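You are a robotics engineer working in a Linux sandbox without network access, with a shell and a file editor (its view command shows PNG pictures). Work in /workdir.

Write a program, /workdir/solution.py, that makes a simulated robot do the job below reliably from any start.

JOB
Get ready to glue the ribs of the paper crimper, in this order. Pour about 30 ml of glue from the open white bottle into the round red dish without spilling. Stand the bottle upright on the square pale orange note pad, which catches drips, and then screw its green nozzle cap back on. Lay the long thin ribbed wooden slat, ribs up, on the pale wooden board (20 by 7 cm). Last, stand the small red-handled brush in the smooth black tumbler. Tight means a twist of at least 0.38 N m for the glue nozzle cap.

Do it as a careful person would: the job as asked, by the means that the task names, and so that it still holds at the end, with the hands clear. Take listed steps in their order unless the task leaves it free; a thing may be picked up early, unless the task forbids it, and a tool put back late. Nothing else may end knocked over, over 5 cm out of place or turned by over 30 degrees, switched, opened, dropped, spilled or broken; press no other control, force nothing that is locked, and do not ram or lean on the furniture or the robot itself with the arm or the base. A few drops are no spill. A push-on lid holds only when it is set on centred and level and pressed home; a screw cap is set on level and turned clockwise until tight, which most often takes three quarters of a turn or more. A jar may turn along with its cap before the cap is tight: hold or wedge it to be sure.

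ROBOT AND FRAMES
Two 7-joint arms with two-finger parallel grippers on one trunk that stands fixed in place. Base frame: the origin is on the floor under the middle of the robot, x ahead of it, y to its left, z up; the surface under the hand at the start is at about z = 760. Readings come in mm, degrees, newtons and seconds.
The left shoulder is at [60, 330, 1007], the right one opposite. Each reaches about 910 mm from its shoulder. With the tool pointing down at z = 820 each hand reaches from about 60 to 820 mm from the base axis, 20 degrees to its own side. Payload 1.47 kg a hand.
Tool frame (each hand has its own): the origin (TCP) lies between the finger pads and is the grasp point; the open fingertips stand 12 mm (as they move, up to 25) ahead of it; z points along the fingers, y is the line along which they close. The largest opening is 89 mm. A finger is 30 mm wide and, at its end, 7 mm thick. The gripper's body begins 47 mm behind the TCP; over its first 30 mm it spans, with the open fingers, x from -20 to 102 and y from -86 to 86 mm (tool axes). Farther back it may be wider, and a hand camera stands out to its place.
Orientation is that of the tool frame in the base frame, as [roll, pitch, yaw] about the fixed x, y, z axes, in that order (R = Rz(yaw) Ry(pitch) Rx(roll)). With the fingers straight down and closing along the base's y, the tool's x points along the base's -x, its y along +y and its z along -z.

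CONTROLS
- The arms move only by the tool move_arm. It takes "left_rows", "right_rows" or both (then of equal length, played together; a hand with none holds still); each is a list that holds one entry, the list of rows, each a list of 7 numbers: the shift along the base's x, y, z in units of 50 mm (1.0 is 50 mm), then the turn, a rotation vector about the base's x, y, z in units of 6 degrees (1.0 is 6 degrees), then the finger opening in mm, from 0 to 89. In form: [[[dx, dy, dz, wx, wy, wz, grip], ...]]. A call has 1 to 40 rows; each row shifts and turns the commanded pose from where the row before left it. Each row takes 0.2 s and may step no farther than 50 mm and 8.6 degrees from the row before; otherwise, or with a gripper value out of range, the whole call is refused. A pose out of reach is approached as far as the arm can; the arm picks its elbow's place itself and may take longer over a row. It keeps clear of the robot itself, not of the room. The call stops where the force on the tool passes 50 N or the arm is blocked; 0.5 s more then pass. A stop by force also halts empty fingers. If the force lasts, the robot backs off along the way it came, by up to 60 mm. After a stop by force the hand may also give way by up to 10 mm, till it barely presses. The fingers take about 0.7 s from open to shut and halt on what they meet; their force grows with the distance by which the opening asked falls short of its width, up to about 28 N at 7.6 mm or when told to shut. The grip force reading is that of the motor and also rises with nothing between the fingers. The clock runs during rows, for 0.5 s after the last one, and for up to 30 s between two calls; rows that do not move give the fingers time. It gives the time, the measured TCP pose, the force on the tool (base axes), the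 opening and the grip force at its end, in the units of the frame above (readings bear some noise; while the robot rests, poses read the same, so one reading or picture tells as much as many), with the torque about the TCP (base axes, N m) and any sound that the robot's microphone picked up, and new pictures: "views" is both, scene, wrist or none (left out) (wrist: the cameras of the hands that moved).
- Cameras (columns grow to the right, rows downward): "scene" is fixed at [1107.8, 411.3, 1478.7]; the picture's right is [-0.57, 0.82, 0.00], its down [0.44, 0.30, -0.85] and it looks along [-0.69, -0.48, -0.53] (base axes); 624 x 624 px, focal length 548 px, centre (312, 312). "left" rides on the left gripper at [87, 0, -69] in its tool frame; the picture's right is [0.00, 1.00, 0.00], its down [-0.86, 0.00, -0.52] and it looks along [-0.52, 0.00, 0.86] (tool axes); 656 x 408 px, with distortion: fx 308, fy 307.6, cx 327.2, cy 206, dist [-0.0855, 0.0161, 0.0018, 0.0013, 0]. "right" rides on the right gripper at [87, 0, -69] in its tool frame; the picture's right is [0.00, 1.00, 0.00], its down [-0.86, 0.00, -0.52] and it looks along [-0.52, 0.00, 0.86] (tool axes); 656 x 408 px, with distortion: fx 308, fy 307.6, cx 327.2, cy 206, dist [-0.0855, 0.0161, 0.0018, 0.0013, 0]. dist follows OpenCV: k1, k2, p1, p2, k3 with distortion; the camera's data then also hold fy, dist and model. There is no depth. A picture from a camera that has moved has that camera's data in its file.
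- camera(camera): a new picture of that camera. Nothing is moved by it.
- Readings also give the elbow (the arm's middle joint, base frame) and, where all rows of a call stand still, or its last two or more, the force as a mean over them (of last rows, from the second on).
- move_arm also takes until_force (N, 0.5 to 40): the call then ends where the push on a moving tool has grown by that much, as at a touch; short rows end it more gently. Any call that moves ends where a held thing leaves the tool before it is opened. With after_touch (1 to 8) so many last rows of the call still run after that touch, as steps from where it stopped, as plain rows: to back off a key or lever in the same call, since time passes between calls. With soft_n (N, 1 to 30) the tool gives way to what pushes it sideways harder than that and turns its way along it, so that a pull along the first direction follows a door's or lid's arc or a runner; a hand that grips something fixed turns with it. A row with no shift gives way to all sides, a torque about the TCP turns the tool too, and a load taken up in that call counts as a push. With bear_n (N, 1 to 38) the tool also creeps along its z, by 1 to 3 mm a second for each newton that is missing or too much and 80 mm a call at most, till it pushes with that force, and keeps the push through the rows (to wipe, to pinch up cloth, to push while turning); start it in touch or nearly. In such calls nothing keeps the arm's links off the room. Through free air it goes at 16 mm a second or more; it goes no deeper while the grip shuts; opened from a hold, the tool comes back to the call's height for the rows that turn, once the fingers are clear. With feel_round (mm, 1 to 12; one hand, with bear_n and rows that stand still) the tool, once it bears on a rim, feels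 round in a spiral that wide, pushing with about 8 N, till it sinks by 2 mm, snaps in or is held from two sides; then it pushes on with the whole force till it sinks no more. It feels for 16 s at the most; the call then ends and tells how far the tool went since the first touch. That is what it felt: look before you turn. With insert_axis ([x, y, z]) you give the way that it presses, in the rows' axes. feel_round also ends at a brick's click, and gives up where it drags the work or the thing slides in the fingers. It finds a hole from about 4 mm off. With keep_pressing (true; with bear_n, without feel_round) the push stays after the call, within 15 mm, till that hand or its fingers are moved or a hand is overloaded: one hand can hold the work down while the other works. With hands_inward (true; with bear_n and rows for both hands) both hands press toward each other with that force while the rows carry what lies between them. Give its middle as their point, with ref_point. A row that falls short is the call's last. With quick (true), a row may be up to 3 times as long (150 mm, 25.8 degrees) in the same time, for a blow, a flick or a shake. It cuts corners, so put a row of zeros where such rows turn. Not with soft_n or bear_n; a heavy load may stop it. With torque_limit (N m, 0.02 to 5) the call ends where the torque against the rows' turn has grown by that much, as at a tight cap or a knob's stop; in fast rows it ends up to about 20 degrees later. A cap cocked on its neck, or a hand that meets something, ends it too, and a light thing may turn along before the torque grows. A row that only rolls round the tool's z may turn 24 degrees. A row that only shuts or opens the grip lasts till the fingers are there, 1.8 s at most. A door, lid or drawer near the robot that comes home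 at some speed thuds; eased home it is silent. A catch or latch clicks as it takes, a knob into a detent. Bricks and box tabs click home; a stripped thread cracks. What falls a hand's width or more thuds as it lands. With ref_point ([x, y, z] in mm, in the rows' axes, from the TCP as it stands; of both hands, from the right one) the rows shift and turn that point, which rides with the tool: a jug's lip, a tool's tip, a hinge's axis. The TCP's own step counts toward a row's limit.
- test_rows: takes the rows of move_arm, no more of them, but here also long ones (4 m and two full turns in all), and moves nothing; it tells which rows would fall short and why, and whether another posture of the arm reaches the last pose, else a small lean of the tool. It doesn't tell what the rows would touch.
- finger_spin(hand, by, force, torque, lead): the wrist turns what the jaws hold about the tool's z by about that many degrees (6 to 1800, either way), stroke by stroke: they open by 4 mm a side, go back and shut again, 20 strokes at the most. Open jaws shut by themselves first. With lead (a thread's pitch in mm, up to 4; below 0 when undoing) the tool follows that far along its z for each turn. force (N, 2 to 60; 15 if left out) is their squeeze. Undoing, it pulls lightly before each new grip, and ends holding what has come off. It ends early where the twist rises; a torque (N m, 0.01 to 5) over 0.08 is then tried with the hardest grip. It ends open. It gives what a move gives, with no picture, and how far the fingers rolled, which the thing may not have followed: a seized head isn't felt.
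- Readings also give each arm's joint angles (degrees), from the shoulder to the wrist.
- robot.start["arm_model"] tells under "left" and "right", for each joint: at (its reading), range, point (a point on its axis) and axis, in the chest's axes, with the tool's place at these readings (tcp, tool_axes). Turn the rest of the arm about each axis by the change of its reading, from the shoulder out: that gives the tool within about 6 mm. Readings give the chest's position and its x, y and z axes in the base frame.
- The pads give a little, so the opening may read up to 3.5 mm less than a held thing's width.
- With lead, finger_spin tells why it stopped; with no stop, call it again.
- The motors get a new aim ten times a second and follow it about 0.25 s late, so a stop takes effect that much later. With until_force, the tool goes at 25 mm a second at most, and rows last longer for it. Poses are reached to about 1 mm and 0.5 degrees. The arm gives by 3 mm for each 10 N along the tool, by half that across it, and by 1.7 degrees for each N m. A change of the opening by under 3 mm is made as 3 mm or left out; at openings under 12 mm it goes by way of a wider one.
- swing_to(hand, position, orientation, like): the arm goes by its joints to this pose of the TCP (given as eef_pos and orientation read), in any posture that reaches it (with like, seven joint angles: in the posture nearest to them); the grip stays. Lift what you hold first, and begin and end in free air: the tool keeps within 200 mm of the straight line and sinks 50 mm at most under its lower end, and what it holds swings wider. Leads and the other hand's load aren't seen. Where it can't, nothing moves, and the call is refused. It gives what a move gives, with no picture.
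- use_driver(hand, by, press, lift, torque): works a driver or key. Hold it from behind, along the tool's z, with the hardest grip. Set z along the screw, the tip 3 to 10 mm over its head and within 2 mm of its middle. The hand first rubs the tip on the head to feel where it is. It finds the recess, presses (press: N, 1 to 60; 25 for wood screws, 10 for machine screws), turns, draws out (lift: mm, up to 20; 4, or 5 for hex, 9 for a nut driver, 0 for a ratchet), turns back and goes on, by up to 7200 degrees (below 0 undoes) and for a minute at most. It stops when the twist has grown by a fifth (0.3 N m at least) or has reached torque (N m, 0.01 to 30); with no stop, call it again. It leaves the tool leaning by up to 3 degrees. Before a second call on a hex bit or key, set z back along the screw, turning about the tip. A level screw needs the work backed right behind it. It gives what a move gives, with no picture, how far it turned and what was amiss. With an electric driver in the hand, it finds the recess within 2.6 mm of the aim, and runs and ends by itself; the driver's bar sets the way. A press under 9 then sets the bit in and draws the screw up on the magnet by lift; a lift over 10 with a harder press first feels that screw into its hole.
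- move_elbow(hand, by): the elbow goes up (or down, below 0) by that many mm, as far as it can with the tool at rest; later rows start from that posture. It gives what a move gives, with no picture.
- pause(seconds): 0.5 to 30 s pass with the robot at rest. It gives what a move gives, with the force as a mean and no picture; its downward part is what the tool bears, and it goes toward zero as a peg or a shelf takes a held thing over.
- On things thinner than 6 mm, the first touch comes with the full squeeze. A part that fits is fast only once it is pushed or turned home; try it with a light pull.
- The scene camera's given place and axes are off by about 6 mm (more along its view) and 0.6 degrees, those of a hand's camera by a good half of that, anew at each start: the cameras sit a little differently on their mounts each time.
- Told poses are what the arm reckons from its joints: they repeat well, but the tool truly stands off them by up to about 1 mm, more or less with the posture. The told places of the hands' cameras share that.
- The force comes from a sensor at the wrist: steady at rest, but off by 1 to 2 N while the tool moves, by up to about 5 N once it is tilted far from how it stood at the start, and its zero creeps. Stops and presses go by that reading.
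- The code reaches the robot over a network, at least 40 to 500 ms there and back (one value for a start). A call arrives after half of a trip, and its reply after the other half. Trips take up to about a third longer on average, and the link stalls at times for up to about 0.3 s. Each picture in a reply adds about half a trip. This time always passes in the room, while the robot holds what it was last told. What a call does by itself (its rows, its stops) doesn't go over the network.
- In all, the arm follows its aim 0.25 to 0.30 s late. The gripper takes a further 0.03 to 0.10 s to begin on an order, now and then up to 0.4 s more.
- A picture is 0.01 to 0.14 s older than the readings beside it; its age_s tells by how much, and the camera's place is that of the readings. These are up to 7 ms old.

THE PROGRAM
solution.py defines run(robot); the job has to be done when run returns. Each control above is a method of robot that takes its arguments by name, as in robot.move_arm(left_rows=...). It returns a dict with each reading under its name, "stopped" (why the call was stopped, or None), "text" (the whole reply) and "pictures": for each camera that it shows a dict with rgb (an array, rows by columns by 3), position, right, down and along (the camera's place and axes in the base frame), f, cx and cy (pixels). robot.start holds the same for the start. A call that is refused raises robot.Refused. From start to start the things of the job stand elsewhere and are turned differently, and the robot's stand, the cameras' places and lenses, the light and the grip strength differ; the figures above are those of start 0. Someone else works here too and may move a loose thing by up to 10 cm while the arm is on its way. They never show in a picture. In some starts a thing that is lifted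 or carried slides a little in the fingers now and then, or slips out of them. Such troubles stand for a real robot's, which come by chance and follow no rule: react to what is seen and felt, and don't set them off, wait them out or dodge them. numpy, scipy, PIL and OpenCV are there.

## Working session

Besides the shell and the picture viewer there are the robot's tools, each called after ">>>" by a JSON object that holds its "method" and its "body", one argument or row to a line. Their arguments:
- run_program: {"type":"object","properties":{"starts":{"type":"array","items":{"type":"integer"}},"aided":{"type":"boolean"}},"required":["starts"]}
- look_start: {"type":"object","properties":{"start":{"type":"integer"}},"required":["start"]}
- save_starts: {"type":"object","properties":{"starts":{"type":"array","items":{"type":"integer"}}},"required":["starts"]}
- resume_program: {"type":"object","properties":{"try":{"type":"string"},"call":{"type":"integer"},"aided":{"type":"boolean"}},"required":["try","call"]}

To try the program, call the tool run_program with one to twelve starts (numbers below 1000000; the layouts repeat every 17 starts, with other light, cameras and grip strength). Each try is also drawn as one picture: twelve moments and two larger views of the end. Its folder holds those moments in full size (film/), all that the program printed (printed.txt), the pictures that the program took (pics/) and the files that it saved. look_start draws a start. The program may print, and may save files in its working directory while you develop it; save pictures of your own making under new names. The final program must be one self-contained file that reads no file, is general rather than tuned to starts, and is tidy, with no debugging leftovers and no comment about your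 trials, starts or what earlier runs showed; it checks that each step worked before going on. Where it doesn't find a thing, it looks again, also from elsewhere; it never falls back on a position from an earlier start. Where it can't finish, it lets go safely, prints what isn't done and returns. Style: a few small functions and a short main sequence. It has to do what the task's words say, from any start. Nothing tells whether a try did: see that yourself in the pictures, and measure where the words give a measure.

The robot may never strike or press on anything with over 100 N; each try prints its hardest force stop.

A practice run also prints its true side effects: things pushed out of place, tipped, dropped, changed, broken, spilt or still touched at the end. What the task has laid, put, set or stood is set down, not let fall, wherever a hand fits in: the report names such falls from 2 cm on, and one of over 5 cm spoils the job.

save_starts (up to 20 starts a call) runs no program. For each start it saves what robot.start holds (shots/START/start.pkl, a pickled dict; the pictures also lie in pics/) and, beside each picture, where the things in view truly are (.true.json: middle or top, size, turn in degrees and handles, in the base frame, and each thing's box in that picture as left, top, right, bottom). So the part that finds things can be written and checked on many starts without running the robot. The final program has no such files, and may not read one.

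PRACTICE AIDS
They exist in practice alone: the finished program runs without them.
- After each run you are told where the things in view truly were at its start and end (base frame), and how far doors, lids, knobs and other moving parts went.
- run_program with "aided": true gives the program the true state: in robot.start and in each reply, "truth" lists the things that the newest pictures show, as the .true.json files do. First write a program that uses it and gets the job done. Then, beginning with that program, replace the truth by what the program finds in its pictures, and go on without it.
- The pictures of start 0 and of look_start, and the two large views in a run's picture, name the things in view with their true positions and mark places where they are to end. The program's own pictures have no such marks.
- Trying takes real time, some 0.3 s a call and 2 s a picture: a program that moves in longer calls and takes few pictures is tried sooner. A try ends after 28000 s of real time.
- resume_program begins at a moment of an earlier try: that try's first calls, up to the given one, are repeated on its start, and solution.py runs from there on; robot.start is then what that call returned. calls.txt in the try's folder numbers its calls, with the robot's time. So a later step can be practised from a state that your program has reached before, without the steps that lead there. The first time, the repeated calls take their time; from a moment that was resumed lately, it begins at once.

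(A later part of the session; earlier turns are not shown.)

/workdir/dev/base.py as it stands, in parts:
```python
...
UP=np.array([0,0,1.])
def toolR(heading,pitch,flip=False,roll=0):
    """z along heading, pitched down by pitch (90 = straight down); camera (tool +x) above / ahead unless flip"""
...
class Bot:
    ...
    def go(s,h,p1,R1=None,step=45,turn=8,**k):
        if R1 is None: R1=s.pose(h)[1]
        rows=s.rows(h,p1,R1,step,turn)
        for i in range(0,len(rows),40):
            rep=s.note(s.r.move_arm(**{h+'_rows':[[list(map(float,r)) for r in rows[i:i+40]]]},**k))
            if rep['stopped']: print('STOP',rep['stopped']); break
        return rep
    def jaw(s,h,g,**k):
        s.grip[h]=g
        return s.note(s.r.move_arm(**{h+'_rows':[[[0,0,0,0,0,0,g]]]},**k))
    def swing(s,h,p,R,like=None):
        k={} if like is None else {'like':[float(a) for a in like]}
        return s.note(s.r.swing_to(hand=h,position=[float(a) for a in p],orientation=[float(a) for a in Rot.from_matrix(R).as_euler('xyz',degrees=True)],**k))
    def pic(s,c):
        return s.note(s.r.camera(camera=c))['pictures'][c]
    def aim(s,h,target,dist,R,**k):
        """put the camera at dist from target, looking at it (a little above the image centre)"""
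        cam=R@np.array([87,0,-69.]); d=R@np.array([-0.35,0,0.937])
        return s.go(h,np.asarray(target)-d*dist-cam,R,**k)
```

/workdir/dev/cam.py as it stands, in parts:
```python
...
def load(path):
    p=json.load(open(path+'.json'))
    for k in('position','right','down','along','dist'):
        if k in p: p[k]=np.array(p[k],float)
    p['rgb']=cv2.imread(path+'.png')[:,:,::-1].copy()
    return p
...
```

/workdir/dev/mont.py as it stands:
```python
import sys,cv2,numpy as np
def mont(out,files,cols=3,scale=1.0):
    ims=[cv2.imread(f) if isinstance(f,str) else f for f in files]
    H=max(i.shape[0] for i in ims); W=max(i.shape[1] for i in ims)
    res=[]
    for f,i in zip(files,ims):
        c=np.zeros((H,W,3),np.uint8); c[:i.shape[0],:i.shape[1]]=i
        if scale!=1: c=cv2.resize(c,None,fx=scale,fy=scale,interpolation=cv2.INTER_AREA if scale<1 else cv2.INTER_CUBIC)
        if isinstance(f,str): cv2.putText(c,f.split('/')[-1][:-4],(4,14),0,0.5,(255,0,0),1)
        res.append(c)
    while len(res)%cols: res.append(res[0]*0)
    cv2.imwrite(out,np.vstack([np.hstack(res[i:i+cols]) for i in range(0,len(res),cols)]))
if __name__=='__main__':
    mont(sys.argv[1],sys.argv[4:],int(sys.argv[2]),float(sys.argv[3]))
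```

```bash
cd /workdir; cut -c1-260 runs/003_start8/printed.txt; ls runs/003_start8/pics/*.png | xargs -n1 basename | tr '\n' ' '
```

```text
left t 8.6 [480.3, 329.5, 999.9] [179.9, 0.1, 80.1] F [-0.2, 0.3, -0.2] None T [-0.05, -0.03, 0.0] w 88.8 0.1 q [-90.0, -48.7, 67.2, 119.5, 44.2, 85.9, 43.7] None []
left t 10.3 [469.7, 195.7, 915.1] [-179.9, 20.0, 79.9] F [0.1, 0.4, -0.1] None T [-0.06, 0.02, 0.03] w 88.8 0.0 q [-85.0, -44.6, 79.2, 126.4, 62.1, 84.7, 48.1] None []
swing t 14.1 [546.4, -269.8, 947.7] [-179.5, -64.8, 26.5] F [0.3, -0.3, -0.5] None T [0.01, -0.04, 0.02] w 88.8 0.1 q [-50.4, 10.9, 36.2, 153.8, -48.1, -47.9, 9.6] None []
pre t 15.4 [546.5, -269.9, 847.2] [-180.0, -65.5, 27.2] F [0.5, -0.6, -0.7] None T [0.03, -0.03, 0.07] w 88.8 0.1 q [-40.3, 35.8, 28.7, 152.5, -34.4, -58.9, -17.8] None []
at t 17.1 [603.2, -240.7, 818.0] [179.9, -64.9, 27.2] F [0.5, -0.7, -0.2] None T [0.01, 0.01, 0.06] w 88.8 0.0 q [-32.1, 44.9, 29.0, 140.4, -27.3, -55.3, -20.4] None []
rest t 19.8 [602.7, -240.8, 818.4] [179.8, -64.9, 27.2] F [0.3, -0.5, -0.4] [0.38, -0.54, -0.49] T [0.02, -0.02, 0.04] w 88.8 0.1 q [-32.1, 44.8, 29.0, 140.6, -27.2, -55.4, -20.5] None []
grip t 21.1 [602.7, -240.8, 818.5] [179.7, -64.9, 27.3] F [0.5, -0.5, -0.3] [0.42, -0.54, -0.34] T [0.0, -0.02, 0.04] w 39.7 28.1 q [-32.1, 44.8, 28.9, 140.6, -27.2, -55.4, -20.5] None []
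{'name': 'white glue bottle', 'centre': [603.0, -241.0, 823.0], 'size': [58.0, 40.0, 126.0], 'yaw': -153.0, 'tilt': 0, 'foot_top_z': [760.0, 886.0]}
lift t 22.8 [602.9, -241.3, 897.2] [180.0, -64.7, 26.9] F [0.2, -0.4, -1.7] None T [0.02, -0.04, 0.03] w 39.7 28.0 q [-39.5, 29.0, 36.3, 144.9, -29.5, -46.7, -10.2] None []
{'name': 'white glue bottle', 'centre': [604.0, -241.0, 902.0], 'size': [58.0, 40.0, 126.0], 'yaw': -154.0, 'tilt': 0, 'foot_top_z': [839.0, 965.0]}
rest t 25.7 [603.3, -241.3, 897.3] [180.0, -64.8, 27.0] F [0.2, -0.3, -1.8] [0.24, -0.43, -1.66] T [0.02, -0.05, 0.02] w 39.7 28.1 q [-39.4, 29.1, 36.3, 144.8, -29.5, -46.7, -10.2] None []
rest t 28.4 [603.4, -241.3, 897.3] [180.0, -64.8, 27.0] F [0.2, -0.4, -1.7] [0.25, -0.42, -1.66] T [0.02, -0.04, 0.02] w 39.7 28.0 q [-39.4, 29.1, 36.3, 144.8, -29.5, -46.7, -10.2] None []
rest t 31.0 [603.3, -241.3, 897.3] [179.9, -64.8, 27.0] F [0.3, -0.4, -1.7] [0.25, -0.4, -1.65] T [0.02, -0.04, 0.04] w 39.7 27.6 q [-39.4, 29.1, 36.3, 144.8, -29.5, -46.7, -10.2] None []
over t 35.1 [450.9, 136.7, 872.0] [-179.7, -64.9, 49.4] F [0.5, -0.6, -1.4] None T [0.05, 0.01, 0.07] w 39.7 27.7 q [15.7, 41.3, 41.9, 133.6, 13.3, -54.8, -31.6] None []
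rest t 38.0 [450.4, 136.7, 872.3] [-179.7, -65.0, 49.4] F [0.2, -0.7, -1.3] [0.22, -0.7, -1.3] T [0.04, 0.02, 0.06] w 39.7 28.1 q [15.6, 41.3, 42.0, 133.8, 13.2, -54.8, -31.6] None []
rest t 40.7 [450.2, 136.7, 872.0] [-179.7, -65.0, 49.4] F [0.2, -0.7, -1.2] [0.23, -0.72, -1.32] T [0.04, 0.02, 0.06] w 39.7 27.8 q [15.6, 41.3, 42.0, 133.8, 13.2, -54.8, -31.6] None []
rest t 43.4 [450.3, 136.7, 872.0] [-179.7, -65.0, 49.4] F [0.2, -0.7, -1.3] [0.23, -0.72, -1.32] T [0.05, 0.01, 0.06] w 39.7 27.7 q [15.6, 41.3, 42.0, 133.8, 13.2, -54.8, -31.6] None []
tilt10 t 44.9 [442.0, 127.2, 864.3] [-180.0, -55.6, 50.2] F [1.1, 0.8, 3.0] None T [0.1, -0.04, 0.04] w 39.7 27.6 q [16.2, 33.3, 42.1, 135.5, 21.9, -41.9, -33.2] None []
tilt20 t 46.4 [433.5, 117.3, 849.7] [179.8, -44.8, 50.2] F [0.6, -0.1, -0.5] None T [0.05, 0.0, 0.02] w 39.7 28.2 q [24.1, 25.8, 35.5, 133.6, 36.4, -26.0, -39.4] None []
tilt30 t 47.9 [429.1, 110.4, 848.9] [-179.8, -35.3, 50.0] F [0.3, -2.0, 4.2] None T [0.03, -0.03, 0.03] w 39.7 27.9 q [65.2, 19.1, -7.0, 127.6, 60.4, -3.2, -52.1] None []
tilt40 t 49.4 [423.7, 105.0, 844.8] [-179.8, -24.8, 49.7] F [-1.8, -2.6, 11.1] None T [0.04, -0.03, 0.01] w 39.7 27.8 q [86.2, 20.8, -33.7, 126.0, 37.6, 14.3, -27.8] None []
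tilt50 t 50.9 [423.0, 104.3, 845.3] [179.9, -17.7, 50.2] F [4.3, 4.7, 17.6] None T [0.79, -0.62, -0.04] w 39.7 28.1 q [88.4, 22.8, -38.5, 120.9, 30.3, 25.8, -21.5] None []
rest t 53.5 [422.3, 102.8, 845.3] [179.9, -17.2, 50.0] F [1.6, 1.4, 19.8] [2.21, 1.94, 19.42] T [0.52, -0.45, 0.02] w 39.7 27.8 q [88.6, 22.9, -38.8, 120.8, 29.8, 26.5, -21.0] None []
rest t 56.2 [420.9, 101.0, 844.3] [179.9, -16.4, 50.1] F [-1.4, -2.2, 21.9] [1.07, 0.68, 20.25] T [0.26, -0.27, 0.02] w 39.7 27.4 q [88.7, 22.9, -39.1, 120.7, 29.3, 27.4, -20.7] None []
tilt55 t 58.1 [410.1, 91.4, 820.6] [-180.0, -7.2, 50.0] F [0.0, 0.9, 0.8] None T [-0.08, 0.01, 0.0] w 39.7 27.9 q [87.0, 27.2, -38.7, 115.8, 27.1, 38.0, -18.3] None []
rest t 60.8 [410.8, 90.2, 818.8] [-180.0, -7.1, 49.9] F [-0.1, -0.1, -1.2] [-0.16, -0.07, -1.09] T [0.03, -0.03, -0.01] w 39.7 28.2 q [86.7, 27.3, -38.5, 115.9, 27.1, 37.9, -18.4] None []
rest t 63.4 [410.8, 90.2, 818.8] [-180.0, -7.1, 49.9] F [-0.2, -0.1, -1.2] [-0.17, -0.06, -1.12] T [0.03, -0.04, -0.01] w 39.7 27.9 q [86.7, 27.3, -38.5, 115.9, 27.1, 37.9, -18.4] None []
tilt60 t 64.9 [415.9, 92.7, 831.8] [179.7, -4.7, 49.9] F [0.1, 0.1, -1.0] None T [0.01, 0.0, 0.0] w 39.7 28.1 q [86.1, 28.1, -39.3, 111.8, 25.0, 43.7, -16.8] None []
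rest t 67.5 [415.7, 93.1, 831.8] [179.8, -4.8, 49.9] F [-0.1, -0.1, -1.0] [-0.02, -0.07, -1.08] T [0.02, -0.02, 0.0] w 39.7 28.1 q [86.1, 28.0, -39.3, 111.8, 25.0, 43.6, -16.8] None []
rest t 70.2 [415.7, 93.1, 831.8] [179.8, -4.8, 49.9] F [0.0, 0.0, -1.1] [-0.03, -0.08, -1.07] T [0.03, -0.01, 0.0] w 39.7 27.4 q [86.1, 28.0, -39.3, 111.8, 25.0, 43.6, -16.8] None []
tilt65 t 71.9 [413.3, 94.3, 832.5] [-180.0, -0.3, 50.3] F [-0.1, -0.1, -1.1] None T [0.02, -0.04, 0.0] w 39.7 27.7 q [84.4, 30.5, -38.6, 106.8, 24.1, 50.8, -16.2] None []
rest t 74.5 [413.4, 94.2, 832.5] [-180.0, -0.3, 50.3] F [0.0, 0.0, -1.1] [-0.06, -0.01, -1.17] T [0.01, -0.02, 0.0] w 39.7 28.3 q [84.4, 30.4, -38.6, 106.9, 24.1, 50.8, -16.2] None []
rest t 77.2 [413.4, 94.2, 832.5] [-180.0, -0.3, 50.3] F [-0.2, 0.0, -1.2] [-0.07, -0.01, -1.17] T [0.01, -0.04, 0.0] w 39.7 27.7 q [84.4, 30.4, -38.6, 106.9, 24.1, 50.8, -16.2] None []
tilt70 t 78.9 [413.2, 92.0, 830.9] [-179.9, 5.3, 49.9] F [0.1, -0.2, -1.2] None T [0.05, 0.0, -0.01] w 39.7 28.0 q [82.0, 33.9, -37.8, 100.7, 23.3, 59.2, -15.2] None []
rest t 81.5 [412.9, 92.2, 831.0] [-179.9, 5.2, 50.0] F [-0.2, 0.1, -1.0] [-0.19, 0.02, -1.05] T [0.02, -0.05, 0.0] w 39.7 28.0 q [82.0, 33.8, -37.8, 100.8, 23.3, 59.1, -15.2] None []
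rest t 84.4 [412.9, 92.2, 831.0] [-179.9, 5.2, 50.0] F [-0.3, 0.0, -1.1] [-0.2, 0.03, -1.08] T [0.03, -0.06, 0.0] w 39.7 27.8 q [82.0, 33.8, -37.8, 100.8, 23.3, 59.1, -15.2] None []
tilt75 t 86.0 [412.2, 91.5, 830.6] [-179.9, 9.8, 49.9] F [0.0, 0.1, -1.1] None T [0.01, -0.01, 0.01] w 39.7 27.9 q [79.8, 36.9, -37.0, 95.2, 22.8, 66.1, -14.5] None []
rest t 88.7 [412.0, 91.5, 830.4] [-179.9, 9.8, 49.9] F [0.0, 0.2, -1.0] [-0.03, 0.13, -1.03] T [-0.01, -0.01, 0.02] w 39.7 27.8 q [79.9, 36.9, -36.9, 95.2, 22.8, 66.1, -14.5] None []
rest t 91.3 [412.0, 91.5, 830.4] [-179.9, 9.8, 49.9] F [-0.1, 0.2, -1.0] [-0.04, 0.13, -1.01] T [-0.01, -0.02, 0.01] w 39.7 27.5 q [79.9, 36.9, -36.9, 95.2, 22.8, 66.1, -14.5] None []
tilt80 t 93.1 [412.1, 91.8, 829.1] [-179.9, 15.2, 49.9] F [-0.2, 0.2, -1.1] None T [-0.01, -0.03, 0.02] w 39.7 28.2 q [76.8, 41.3, -35.6, 87.6, 22.3, 74.5, -13.8] None []
rest t 95.8 [412.0, 92.0, 829.3] [-179.9, 15.1, 49.9] F [-0.2, 0.2, -0.9] [-0.15, 0.14, -1.04] T [-0.01, -0.04, 0.02] w 39.7 28.2 q [76.9, 41.2, -35.6, 87.6, 22.3, 74.4, -13.8] None []
rest t 98.5 [412.0, 92.0, 829.3] [-179.9, 15.1, 49.9] F [0.0, 0.2, -1.1] [-0.15, 0.15, -1.04] T [-0.02, -0.01, 0.01] w 39.7 27.8 q [76.9, 41.2, -35.6, 87.6, 22.3, 74.4, -13.8] None []
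tilt85 t 100.1 [412.3, 92.2, 830.9] [179.9, 16.2, 49.9] F [0.0, 0.2, -1.1] None T [-0.02, 0.0, 0.02] w 39.7 27.4 q [76.4, 42.0, -35.5, 85.8, 22.1, 76.3, -13.5] None []
rest t 102.8 [412.3, 92.2, 830.9] [179.9, 16.2, 49.9] F [-0.1, 0.2, -1.0] [-0.06, 0.2, -1.04] T [-0.02, -0.02, 0.02] w 39.7 27.9 q [76.4, 42.0, -35.5, 85.9, 22.1, 76.3, -13.5] None []
rest t 105.5 [412.3, 92.2, 830.9] [179.9, 16.2, 49.9] F [0.0, 0.2, -1.0] [-0.07, 0.2, -1.04] T [-0.02, 0.0, 0.02] w 39.7 27.9 q [76.4, 42.0, -35.5, 85.9, 22.1, 76.3, -13.5] None []
{'name': 'white glue bottle', 'centre': [415.0, 95.0, 836.0], 'size': [58.0, 40.0, 126.0], 'yaw': -131.0, 'tilt': 66, 'foot_top_z': [784.0, 888.0]} {'name': 'glue dish', 'centre': [465.0, 153.0, 783.0], 'size': [90.0, 88.0, 46.0], 'yaw': -95.0, 'tilt': 0, 'foo
tilt70 t 107.3 [412.2, 92.8, 830.9] [179.7, 5.1, 50.4] F [-0.2, 0.1, -1.2] None T [0.0, -0.03, 0.01] w 39.7 28.1 q [83.1, 34.0, -38.8, 101.0, 23.6, 58.9, -15.6] None []
tilt50 t 109.0 [418.7, 98.4, 836.8] [-179.8, -15.0, 50.0] F [0.1, -0.2, -1.0] None T [0.02, -0.02, 0.0] w 39.7 27.8 q [87.4, 23.4, -37.9, 120.4, 29.0, 28.5, -20.5] None []
tilt30 t 111.0 [428.3, 110.1, 846.2] [-179.8, -35.1, 49.8] F [-0.4, -1.0, -1.0] None T [0.04, -0.01, 0.0] w 39.7 27.9 q [64.8, 19.4, -6.6, 127.8, 59.6, -3.5, -51.1] None []
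tilt0 t 113.0 [449.0, 135.4, 872.4] [-179.5, -65.0, 49.4] F [0.0, -0.6, -1.4] None T [0.04, -0.02, 0.02] w 39.7 27.6 q [9.4, 45.5, 50.0, 133.7, 15.5, -56.2, -39.4] None []
rest t 115.7 [449.3, 135.9, 871.6] [-179.6, -64.9, 49.5] F [0.0, -0.7, -1.4] [-0.01, -0.66, -1.39] T [0.04, -0.01, 0.03] w 39.7 28.3 q [9.5, 45.6, 49.9, 133.6, 15.5, -56.1, -39.4] None []
rest t 118.3 [449.3, 135.9, 871.6] [-179.6, -64.9, 49.5] F [-0.1, -0.7, -1.3] [-0.02, -0.66, -1.36] T [0.03, -0.01, 0.01] w 39.7 28.0 q [9.5, 45.6, 49.9, 133.6, 15.5, -56.1, -39.4] None []
rest t 121.0 [449.3, 135.9, 871.6] [-179.6, -64.9, 49.5] F [0.0, -0.7, -1.3] [-0.01, -0.63, -1.35] T [0.03, -0.01, 0.02] w 39.7 27.9 q [9.5, 45.6, 49.9, 133.6, 15.5, -56.0, -39.4] None []
000_left.png 000_right.png 000_scene.png 007_right.png 007_scene.png 010_right.png 010_scene.png 011_right.png 011_scene.png 016_right.png 016_scene.png 030_left.png 031_right.png 036_left.png 037_right.png 042_left.png 043_right.png 048_left.png 049_right.png 054_left.png 055_right.png 060_left.png 061_right.png 066_left.png 067_right.png 072_left.png 073_right.png 083_left.png 084_right.png 
```

View /workdir/runs/003_start8/film.png

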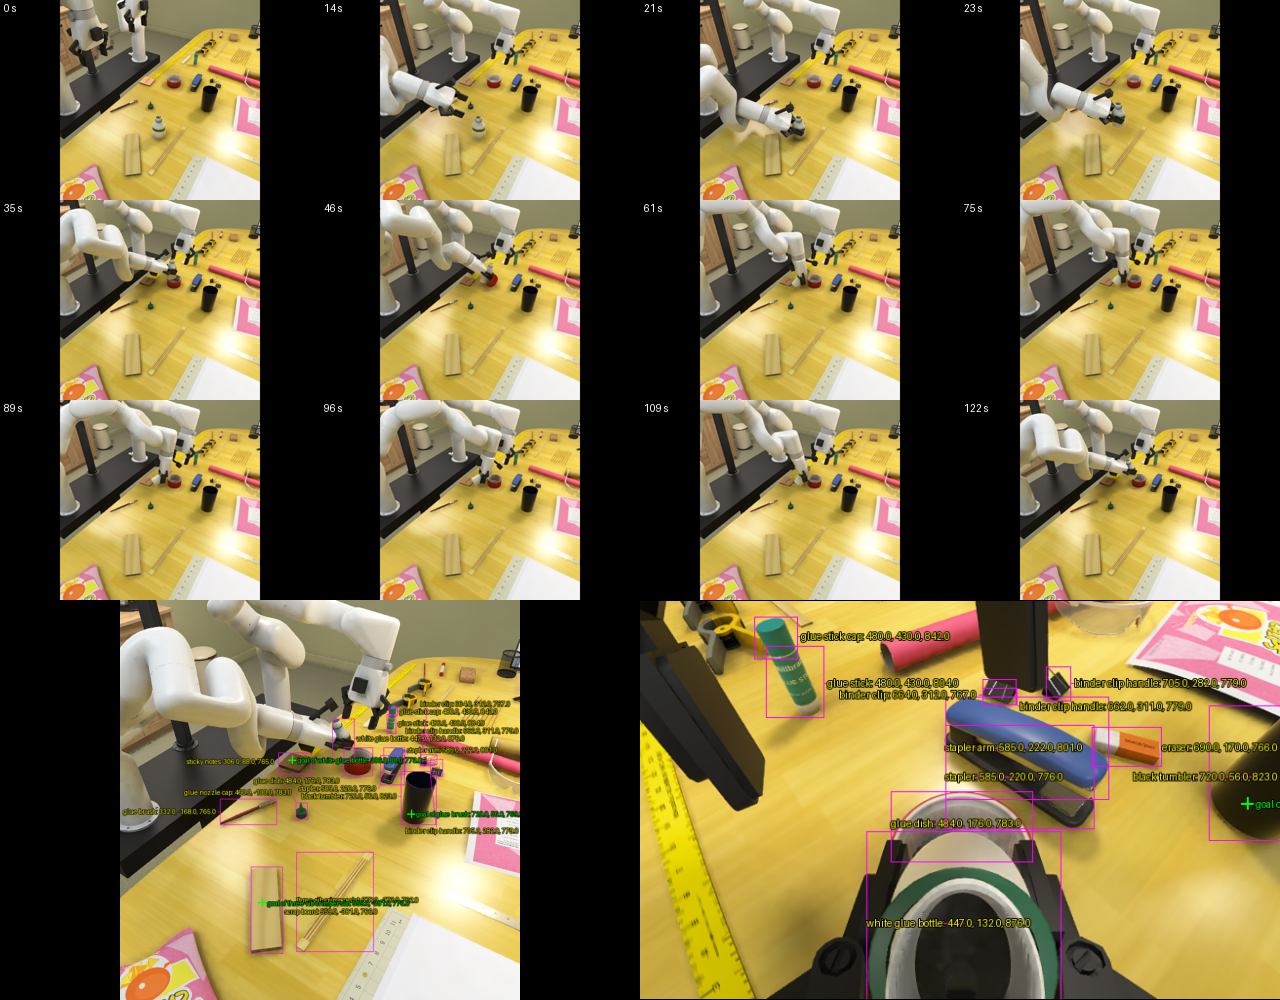

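```bash
cd /workdir; python3 dev/mont.py my/m.png 3 1 runs/003_start8/pics/{007_right,010_right,016_right,031_right,073_right,072_left}.png
```

```text
(no output)
```

View /workdir/my/m.png

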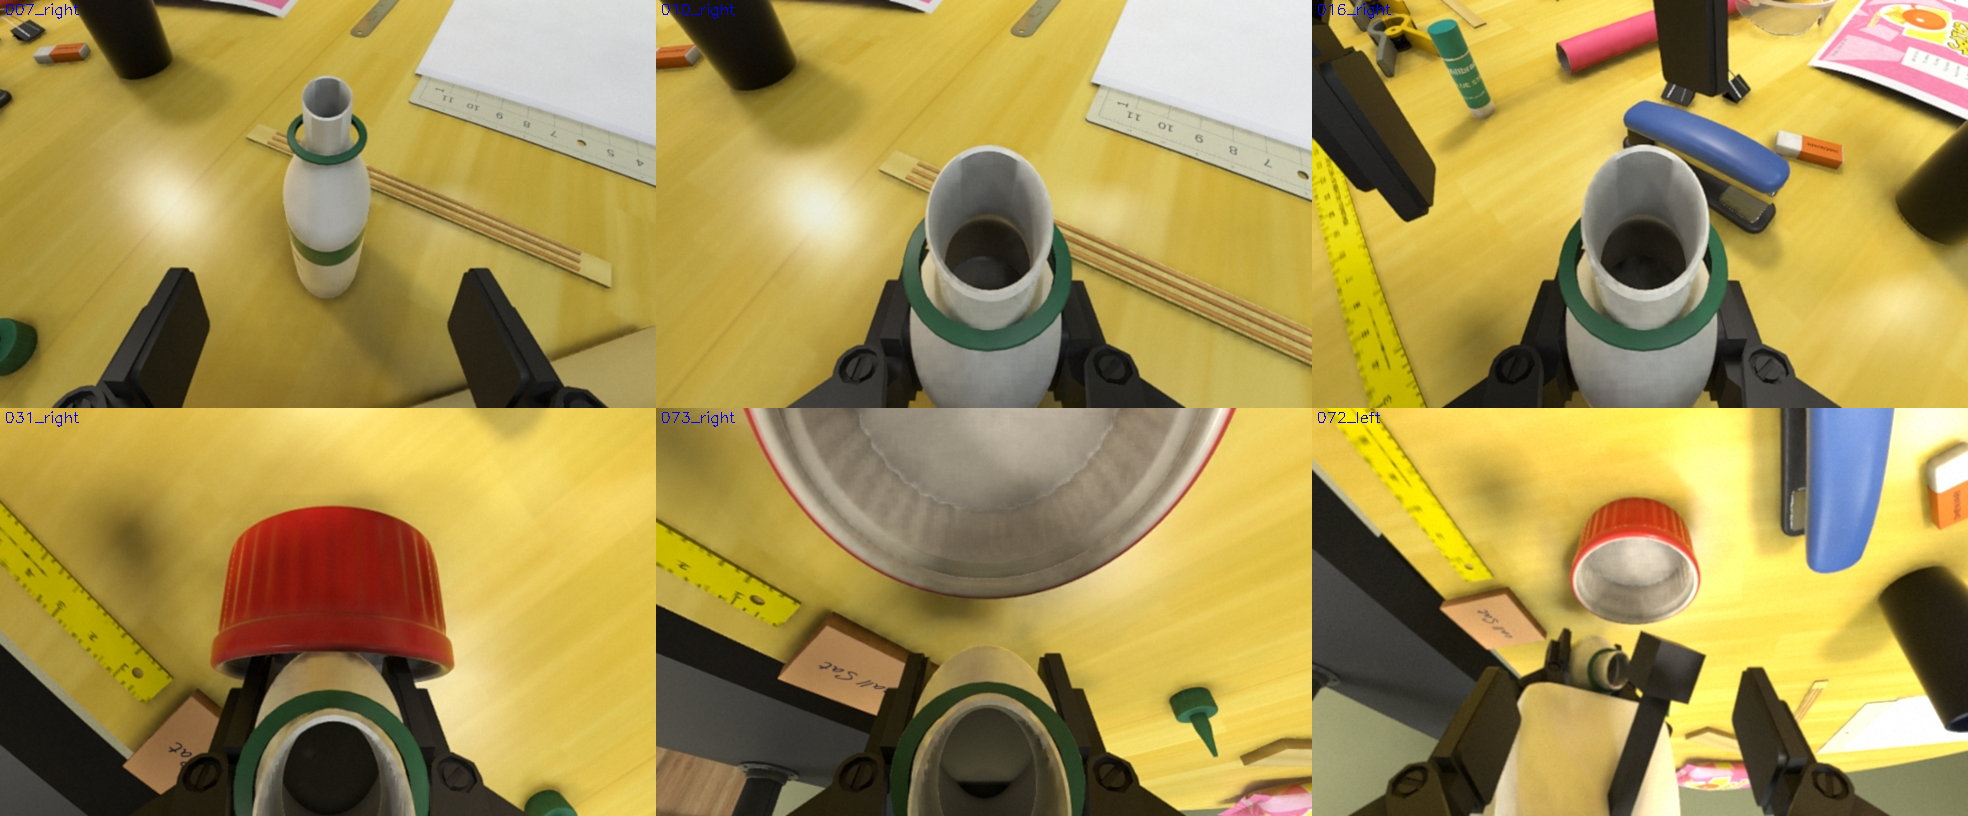

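```bash
cd /workdir; cat > dev/kin.py <<'EOF'
import numpy as np, pickle, re
from scipy.spatial.transform import Rotation as Rot
def skew(a): return np.array([[0,-a[2],a[1]],[a[2],0,-a[0]],[-a[1],a[0],0]])
class Arm:
    def __init__(s,start,h):
        m=start['arm_model'][h]; o=np.array(start['chest position'])
        s.q0=np.radians(m['at']); s.lim=np.radians(m['range']); s.pt=np.array(m['point'])+o
        s.ax=np.array(m['axis']); s.ax/=np.linalg.norm(s.ax,axis=1)[:,None]
        s.K=[skew(a) for a in s.ax]; s.K2=[k@k for k in s.K]
        s.tcp=np.array(m['tcp'])+o; s.R=np.array(m['tool_axes']).T
    def fk(s,q):
        R=np.eye(3); t=np.zeros(3); P=[];A=[]
        for i in range(7):
            P.append(R@s.pt[i]+t); A.append(R@s.ax[i])
            d=q[i]-s.q0[i]; Ri=np.eye(3)+np.sin(d)*s.K[i]+(1-np.cos(d))*s.K2[i]
            t=t+R@(s.pt[i]-Ri@s.pt[i]); R=R@Ri
        return R@s.tcp+t,R@s.R,np.array(P),np.array(A)
    def step(s,q,p,R,it=4,W=np.ones(7)):
        for _ in range(it):
            p0,R0,P,A=s.fk(q)
            e=np.r_[(p-p0)/1000,Rot.from_matrix(R@R0.T).as_rotvec()*0.3]
            J=np.vstack([np.cross(A,p0-P).T/1000,A.T*0.3])
            q=q+W*(J.T@np.linalg.solve((J*W)@J.T+1e-5*np.eye(6),e))
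        return q
EOF
cat > dev/t1.py <<'EOF'
import sys; sys.path.insert(0,'dev')
from kin import *
np.set_printoptions(precision=1,suppress=True,linewidth=200)
st=pickle.load(open('shots/8/start.pkl','rb'))
a=Arm(st,'right')
L=[]
for l in open('runs/003_start8/printed.txt'):
    m=re.match(r'(\w+) t [\d.]+ (\[.*?\]) (\[.*?\]).* q (\[.*?\])',l)
    if m and m[1] not in('left','rest'): L.append((m[1],np.array(eval(m[2])),Rot.from_euler('xyz',eval(m[3]),degrees=True).as_matrix(),np.radians(eval(m[4]))))
for i,(n,p,R,q) in enumerate(L):
    p0,R0,P,A=a.fk(q)
    if i:
        _,pp,Rp,qq=L[i-1]
        w=Rot.from_matrix(R@Rp.T).as_rotvec()
        for t in np.linspace(0,1,21)[1:]: qq=a.step(qq,pp+(p-pp)*t,Rot.from_rotvec(w*t).as_matrix()@Rp)
        print(n,p0-p,np.degrees(q),'pred err',np.degrees(qq-q),'elbow',P[3],'wrist',P[5])
for h in('left','right'):
    a=Arm(st,h); p0,R0,P,A=a.fk(np.zeros(7)); print(p0,R0,P,A,sep='\n')
EOF
python3 dev/t1.py
```

```text
pre [ 0.2 -0.6 -0.1] [-40.3  35.8  28.7 152.5 -34.4 -58.9 -17.8] pred err [-0.2  0.1  0.3  0.  -0.   0.1 -0.1] elbow [ 235.5 -445.8 1217.5] wrist [ 309.5 -365.7  883.7]
at [0.2 0.4 0.4] [-32.1  44.9  29.  140.4 -27.3 -55.3 -20.4] pred err [-0.2  0.1  0.2  0.1  0.2  0.1 -0.3] elbow [ 276.3 -435.6 1181.9] wrist [ 365.6 -332.5  858.3]
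grip [-0.2 -0.4 -0.5] [-32.1  44.8  28.9 140.6 -27.2 -55.4 -20.5] pred err [ 0.1 -0.1  0.1  0.   0.2 -0.1 -0. ] elbow [ 276.  -435.6 1182.3] wrist [ 364.5 -332.9  858.4]
lift [ 0.1 -0.3  0.1] [-39.5  29.   36.3 144.9 -29.5 -46.7 -10.2] pred err [ 1.  -0.4 -1.1 -0.1 -0.3 -0.1  0.8] elbow [ 217.9 -419.9 1242.5] wrist [ 369.4 -345.   934.7]
over [ 0.4 -0.3 -0.2] [ 15.7  41.3  41.9 133.6  13.3 -54.8 -31.6] pred err [-0.8  0.4  1.  -0.   0.3  0.  -0.9] elbow [ 264.9 -236.  1201.1] wrist [258.2 -28.7 917.7]
tilt10 [-0.4  0.  -0.1] [ 16.2  33.3  42.1 135.5  21.9 -41.9 -33.2] pred err [-0.2  0.1  0.2 -0.1  0.1  0.  -0.2] elbow [ 235.9 -242.3 1230.3] wrist [256.3 -30.1 951.2]
tilt20 [-0.6  0.4 -0.7] [ 24.1  25.8  35.5 133.6  36.4 -26.  -39.4] pred err [-0.2 -0.   0.2  0.   0.1 -0.1 -0.2] elbow [ 199.  -234.4 1252. ] wrist [257.7 -16.4 983. ]
tilt30 [-0.9  0.8  0.3] [ 65.2  19.1  -7.  127.6  60.4  -3.2 -52.1] pred err [ -5.4  -0.5   4.7   1.8 -10.   -1.5   8.5] elbow [ 126.6 -201.  1266.6] wrist [ 266.9   10.2 1023.7]
tilt40 [-0.6  0.3 -0.5] [ 86.2  20.8 -33.7 126.   37.6  14.3 -27.8] pred err [-0.2 -0.1  0.1  0.  -0.5 -0.   0.3] elbow [  98.6 -187.5 1265.2] wrist [ 290.5    2.  1040.3]
tilt50 [-0.3  0.3  0.2] [ 88.4  22.8 -38.5 120.9  30.3  25.8 -21.5] pred err [ 0.3  0.2 -0.3 -0.1  0.1  0.1 -0.1] elbow [  96.8 -179.7 1261. ] wrist [ 310.    12.9 1058.9]
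tilt55 [-0.2 -0.  -0.2] [ 87.   27.2 -38.7 115.8  27.1  38.  -18.3] pred err [ 0.3  0.1 -0.4 -0.1  0.3  0.2 -0.2] elbow [ 101.6 -161.7 1248.6] wrist [ 325.7   28.1 1056.1]
tilt60 [-0.2 -0.5 -0.8] [ 86.1  28.1 -39.3 111.8  25.   43.7 -16.8] pred err [ 0.3  0.1 -0.3 -0.1  0.2  0.1 -0.1] elbow [ 104.9 -158.9 1246.1] wrist [ 338.3   36.4 1071. ]
tilt65 [ 0.  -0.  -0.8] [ 84.4  30.5 -38.6 106.8  24.1  50.8 -16.2] pred err [ 0.2 -0.  -0.2  0.   0.1  0.1  0. ] elbow [ 110.5 -150.1 1238.4] wrist [ 349.7   50.8 1078.1]
tilt70 [-0.7 -0.  -0.8] [ 82.   33.9 -37.8 100.7  23.3  59.2 -15.2] pred err [ 0.1  0.  -0.2 -0.1  0.2  0.1 -0. ] elbow [ 119.3 -138.7 1226.8] wrist [ 365.3   66.3 1082.6]
tilt75 [ 0.3 -0.8 -0.4] [ 79.8  36.9 -37.   95.2  22.8  66.1 -14.5] pred err [ 0.1  0.1 -0.1 -0.2  0.1  0.1 -0.1] elbow [ 128.1 -129.6 1215.9] wrist [ 378.5   79.5 1085.9]
tilt80 [-0.1 -0.7 -0.8] [ 76.8  41.3 -35.6  87.6  22.3  74.5 -13.8] pred err [ 0.1  0.1 -0.2 -0.1  0.2  0.1 -0.1] elbow [ 141.1 -117.6 1198.7] wrist [ 394.3   98.  1085.8]
tilt85 [-0.2  0.6  0.6] [ 76.4  42.  -35.5  85.8  22.1  76.3 -13.5] pred err [-0.1  0.1  0.  -0.  -0.   0.1 -0. ] elbow [ 143.1 -115.8 1195.9] wrist [ 396.5  102.5 1089. ]
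tilt70 [-0.3 -0.2 -0.3] [ 83.1  34.  -38.8 101.   23.6  58.9 -15.6] pred err [-1.  -0.4  1.3 -0.1 -0.9 -0.1  0.6] elbow [ 116.3 -137.7 1226.8] wrist [ 362.6   67.  1082.7]
tilt50 [-0.5 -0.3 -0.4] [ 87.4  23.4 -37.9 120.4  29.   28.5 -20.5] pred err [ 0.6  0.2 -0.7 -0.1  0.6  0.1 -0.4] elbow [  99.1 -177.3 1259.2] wrist [ 313.5   13.2 1056.6]
tilt30 [-0.4 -0.1 -0.4] [ 64.8  19.4  -6.6 127.8  59.6  -3.5 -51.1] pred err [ 0.2  0.  -0.2 -0.   0.   0.  -0. ] elbow [ 127.8 -200.1 1265.8] wrist [ 266.7    9.4 1020.6]
tilt0 [-0.2 -0.1 -0.3] [  9.4  45.5  50.  133.7  15.5 -56.2 -39.4] pred err [-3.3  3.3  4.7 -0.4  1.6 -1.  -5.3] elbow [ 282.9 -252.4 1188.1] wrist [252.  -23.6 923.4]
[ -40.8  329.7 1889.1]
[[-1.  0.  0.]
 [-0. -1. -0.]
 [ 0. -0.  1.]]
[[  60.   329.9 1006.8]
 [  60.   329.9 1006.8]
 [  60.   329.9 1299.8]
 [ 112.5  329.9 1299.8]
 [  35.   329.8 1642.4]
 [  35.   329.8 1642.4]
 [ -40.9  329.8 1739.3]]
[[ 0.  0. -1.]
 [ 0.  1.  0.]
 [-0.  0. -1.]
 [-0.  1.  0.]
 [ 0.  0. -1.]
 [-0.  1.  0.]
 [-0.  0. -1.]]
[ -41.  -330.1 1889. ]
[[-1.  0.  0.]
 [-0. -1.  0.]
 [ 0.  0.  1.]]
[[  60.  -330.1 1006.8]
 [  60.  -330.1 1006.8]
 [  60.  -330.1 1299.8]
 [ 112.5 -330.  1299.8]
 [  35.  -330.  1642.3]
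 [  35.  -330.  1642.3]
 [ -41.  -330.1 1739.2]]
[[ 0.  0.  1.]
 [-0.  1.  0.]
 [ 0.  0.  1.]
 [-0.  1. -0.]
 [-0.  0.  1.]
 [-0.  1. -0.]
 [ 0.  0.  1.]]
```

```bash
cd /workdir; cat > dev/e3.py <<'EOF'
def show(tag,r,h='right'):
    print(tag,'t',r['time'],r[h+'_eef_pos'],r[h+'_orientation'],'F',r[h+'_contact_force'],r.get(h+'_mean force'),'T',r[h+'_torque'],'w',r[h+'_width'],r[h+'_grip_force'],'q',r[h+'_joint angles'],r['stopped'], [l for l in r['text'].split('\n') if not l.startswith(('left','right','time','chest'))])
PZ=np.array([0,72,108,109,126.]); PW=np.array([29,29,13,15,11.5])
def pourpose(dish,hd,P,t,G=58,back=12):
    h=np.array([np.cos(np.radians(hd)),np.sin(np.radians(hd)),0])
    R=toolR(hd,P+t); a=np.radians(t)
    ax=np.cos(a)*UP+np.sin(a)*h; fw=np.cos(a)*h-np.sin(a)*UP
    z=np.linspace(0,126,127); w=np.interp(z,PZ,PW)
    hor=(z-126)*np.sin(a)+(w-11.5)*np.cos(a)-back; ver=(z-126)*np.cos(a)-(w-11.5)*np.sin(a)
    need=np.where(hor>-55,46+12,np.maximum(25,58+(hor+55)*1.0))
    lip=dish-h*back+UP*np.max(need-ver)
    return lip-ax*(126-G)-fw*11.5,R
def run(robot):
    b=Bot(robot); T=b.truth
    c=np.array(T['white glue bottle']['centre']); c[2]=760
    dish=np.array(T['glue dish']['centre']); dish[2]=760
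    hd=27; P=25
    b.go('left',[380,400,1100])
    R=toolR(hd,P); g=c+UP*58
    r=b.swing('right',g-R[:,2]*70+UP*100,R,like=[-50.4, 10.9, 36.2, 153.8, -48.1, -47.9, 9.6]); show('swing',r)
    r=b.go('right',g-R[:,2]*70,R); show('pre',r)
    r=b.go('right',g,R,step=20); show('at',r)
    r=b.jaw('right',0); show('grip',r)
    r=b.go('right',g+UP*80,R,step=20); show('lift',r)
    hd=100
    r=b.go('right',*pourpose(dish,hd,P,0),step=25); show('over',r)
    for t in [15,30,45,60]:
        r=b.go('right',*pourpose(dish,hd,P,t),step=25,turn=5); show(f'tilt{t}',r)
    r=b.swing('left',[450,340,960],toolR(-90,60)); show('left',r,'left')
    r=b.aim('left',dish+UP*10,230,toolR(-95,25)); show('left',r,'left')
    for t in [60,66,70,74,78,82,86,90]:
        r=b.go('right',*pourpose(dish,hd,P,t),step=25,turn=3); show(f'tilt{t}',r)
        for i in range(4): show('rest',robot.pause(seconds=1))
        b.pic('left'); b.pic('right')
    print(b.truth['white glue bottle'],b.truth['glue dish'])
    for t in [75,60]:
        r=b.go('right',*pourpose(dish,hd,P,t),step=25,turn=5); show(f'tilt{t}',r)
    for i in range(3): show('rest',robot.pause(seconds=1))
    b.pic('left'); b.pic('right'); b.pic('scene')
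    print(b.truth['white glue bottle'],b.truth['glue dish'])
EOF
cat dev/base.py dev/e3.py > solution.py; cat > dev/t2.py <<'EOF'
import sys; sys.path.insert(0,'dev'); sys.path.insert(0,'.')
from kin import *
from solution import *
np.set_printoptions(precision=1,suppress=True,linewidth=200)
st=pickle.load(open('shots/8/start.pkl','rb'))
a=Arm(st,'right')
q=np.radians([-39.5, 29.0, 36.3, 144.9, -29.5, -46.7, -10.2])
for t in [0,15,30,45,60,70,80,90,100]:
    p,R=pourpose(np.array([463,152,760.]),100,25,t)
    pp,Rp,_,_=a.fk(q); w=Rot.from_matrix(R@Rp.T).as_rotvec()
    for u in np.linspace(0,1,21)[1:]: q=a.step(q,pp+(p-pp)*u,Rot.from_rotvec(w*u).as_matrix()@Rp)
    p0,R0,P,A=a.fk(q); print(t,p,p0-p,np.degrees(q),P[3],P[5])
R=toolR(-95,25); cam=R@np.array([87,0,-69.]); d=R@np.array([-0.35,0,0.937]); print(np.array([463,152,770])-d*230-cam, np.array([463,152,770])-d*230)
EOF
python3 dev/t2.py
```

```text
0 [467.1 128.9 876. ] [-0. -0. -0.] [   3.9   59.1   31.1   81.9 -123.2  -46.8   56.4] [ 331.9 -284.2 1118.9] [571.3 -97.9 942.1]
15 [470.1 111.9 881.5] [-0. -0. -0.] [  14.6   49.9   18.6   77.2 -133.3  -49.7   75.2] [ 303.6 -249.4 1157.5] [ 577.4  -73.8 1025.3]
30 [472.7  96.9 877.9] [-0. -0. -0.] [  27.4   48.3    5.8   67.9 -145.2  -55.7   92.8] [ 282.6 -208.8 1162.8] [ 571.6  -26.3 1082.1]
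45 [474.8  84.8 846.5] [-0. -0. -0.] [  38.3   54.6   -4.7   56.2 -155.3  -62.4  105.7] [ 273.7 -166.6 1134. ] [ 558.3   33.4 1085.4]
60 [476.3  76.5 839.1] [-1.3 -1.4 -0.2] [  45.8   73.8  -24.    22.4 -152.4  -83.4  116.4] [ 280.7 -133.6 1042.6] [ 540.    98.9 1087.7]
70 [476.9  73.4 838.8] [-228.7 -197.5   -6.7] [ 114.1   94.6 -105.   148.5  -99.  -100.6   44.5] [-13.2 -41.8 996.7] [ 303.  -169.7 1080.3]
80 [477.1  72.3 839.2] [-32.5 -25.6   6.1] [  61.6   88.5 -109.3   33.1  -88.2 -105.4  106.4] [ 242.5  -96.3 1031.7] [ 499.6  137.8 1080.5]
90 [476.9  73.2 842.1] [-0. -0. -0.] [-1002.8   475.2  -864.1    72.6 -1691.2  -588.7   274.7] [152.9 -60.8 920.6] [ 385.2  157.3 1068.4]
100 [476.4  76.2 845.6] [-0. -0. -0.] [-1005.7   471.7  -867.7    59.8 -1695.6  -587.9   277.6] [165.  -59.8 939.9] [ 379.   194.5 1053.4]
[474.8 287.  826. ] [477.1 312.7 934. ]
```

```bash
cd /workdir; cat > dev/t2.py <<'EOF'
import sys; sys.path.insert(0,'dev'); sys.path.insert(0,'.')
from kin import *
from solution import *
np.set_printoptions(precision=1,suppress=True,linewidth=200)
st=pickle.load(open('shots/8/start.pkl','rb'))
a=Arm(st,'right')
for hd in [-20,0,20,40]:
  q=np.radians([-39.5, 29.0, 36.3, 144.9, -29.5, -46.7, -10.2]); print(hd)
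  for t in [0,15,30,45,60,70,80,90,100]:
    p,R=pourpose(np.array([463,152,760.]),hd,25,t)
    pp,Rp,_,_=a.fk(q); w=Rot.from_matrix(R@Rp.T).as_rotvec()
    for u in np.linspace(0,1,21)[1:]: q=a.step(q,pp+(p-pp)*u,Rot.from_rotvec(w*u).as_matrix()@Rp)
    p0,R0,P,A=a.fk(q)
    if t in(0,45,80,90,100): print(t,p,p0-p,np.degrees(q),P[3],P[5])
EOF
python3 dev/t2.py
```

```text
-20
0 [440.9 160.  876. ] [-37.9 -71.5  42.3] [  86.   109.    28.3  -37.6   83.   -87.8 -102.8] [ 53.2 -67.  867.8] [ 200.8  213.  1019.8]
45 [398.9 175.3 846.5] [ -9.7 -21.   -1. ] [ 53.8  80.   71.7  27.4  90.6 -94.1 -81.1] [ 191.7  -65.4 1041.3] [ 323.9  258.4 1072.6]
80 [386.9 179.7 839.2] [-0. -0. -0.] [ 246.9 -421.6  -36.6  -40.2  225.2 -268.7   63.7] [ 124.4  -99.3 1183.4] [ 393.   104.9 1086.3]
90 [387.8 179.4 842.1] [-0. -0.  0.] [ 239.9 -423.9  -32.3  -35.3  230.9 -262.7   62.4] [ 157.7 -105.3 1175.6] [ 432.8   91.3 1080.6]
100 [390.7 178.3 845.6] [-0. -0.  0.] [ 233.  -427.7  -27.9  -29.3  236.3 -256.6   62.4] [ 192.9 -113.  1161. ] [ 473.5   76.5 1067.9]
0
0 [439.5 152.  876. ] [-0. -0.  0.] [ 49.2  62.8  40.8  83.3  70.8 -85.5 -50. ] [ 216.2  -96.7 1105.3] [195.2 210.2 936. ]
45 [394.8 152.  846.5] [-0. -0. -0.] [ 38.9  67.1  62.4  61.4 103.4 -80.3 -85. ] [ 248.  -118.2 1098.3] [ 304.2  227.7 1076.1]
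80 [382.  152.  839.2] [-133.7 -610.5   21.1] [-3935.3 -3354.9 -3228.4  -516.8 -2018.8 -2936.1 -1332.1] [-205.5 -440.5  930. ] [ 108.3 -310.3 1018.8]
90 [383.  152.  842.1] [-74.9 -74.2  -1.5] [-3555.3 -3509.4 -3300.2  -364.3 -2255.2 -3352.8 -1208.8] [ 300.1 -156.7  977.5] [ 476.4  143.2 1025.1]
100 [386.  152.  845.6] [-236.1 -395.2  506.7] [-2848.2 -3607.9 -3242.2  -961.9 -2420.9 -3770.3 -2244.8] [  70.8 -325.7 1304.2] [ 373.4 -153.3 1259.1]
20
0 [440.9 144.  876. ] [-0. -0.  0.] [ 36.8  50.8  42.9 112.3  55.1 -74.  -42. ] [ 239.9 -151.  1162.2] [191.  107.1 929.1]
45 [398.9 128.7 846.5] [-0. -0. -0.] [ 27.4  57.1  61.7  82.1 107.8 -67.3 -98.2] [ 269.1 -169.8 1145.2] [ 303.5  174.  1082.1]
80 [386.9 124.3 839.2] [-45.4   1.    6.5] [  39.8   91.3  117.4   34.9   83.6 -107.6 -126. ] [ 255.5 -106.4 1024.5] [ 430.9  193.  1078.3]
90 [387.8 124.6 842.1] [-274.7 -517.4  419.4] [ 2610.5   162.6 -2732.5  4538.4 -1453.9 -1841.5  2662.9] [  30.5 -200.7  740.4] [ 114.2 -416.6 1004.4]
100 [390.7 125.7 845.6] [0. 0. 0.] [ 2737.1   251.4 -2895.7  4731.1 -1569.4 -2012.9  2215.3] [ 285.8 -141.6  961.4] [ 511.7  103.3 1072.5]
40
0 [445.  136.9 876. ] [ 0. -0.  0.] [ 22.7  42.6  43.4 130.2  29.9 -61.5 -35.4] [ 255.  -209.5 1196.6] [225.3  10.1 924.2]
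45 [410.7 108.2 846.5] [-0. -0.  0.] [  22.4   46.5   53.5   89.6  121.9  -51.8 -125.2] [ 260.  -201.7 1186. ] [ 337.8  127.9 1093.4]
80 [401.  100.  839.2] [ 150.6 -763.5 -282.3] [  97.6 -106.8  213.8   88.1  122.7   79.1  -20.3] [ 124.5 -591.7  880.4] [ 312.4 -570.2  584.5]
90 [401.7 100.6 842.1] [-0. -0. -0.] [  87.1 -272.7  258.8   66.4   82.2  124.7  -23.3] [ 126.3  -40.9 1030.7] [ 413.8  150.  1095.2]
100 [404.  102.5 845.6] [-0. -0. -0.] [  71.5 -275.8  263.9   40.9   83.3  132.7  -13. ] [ 201.7  -70.7 1041.7] [ 455.   167.6 1090.1]
```

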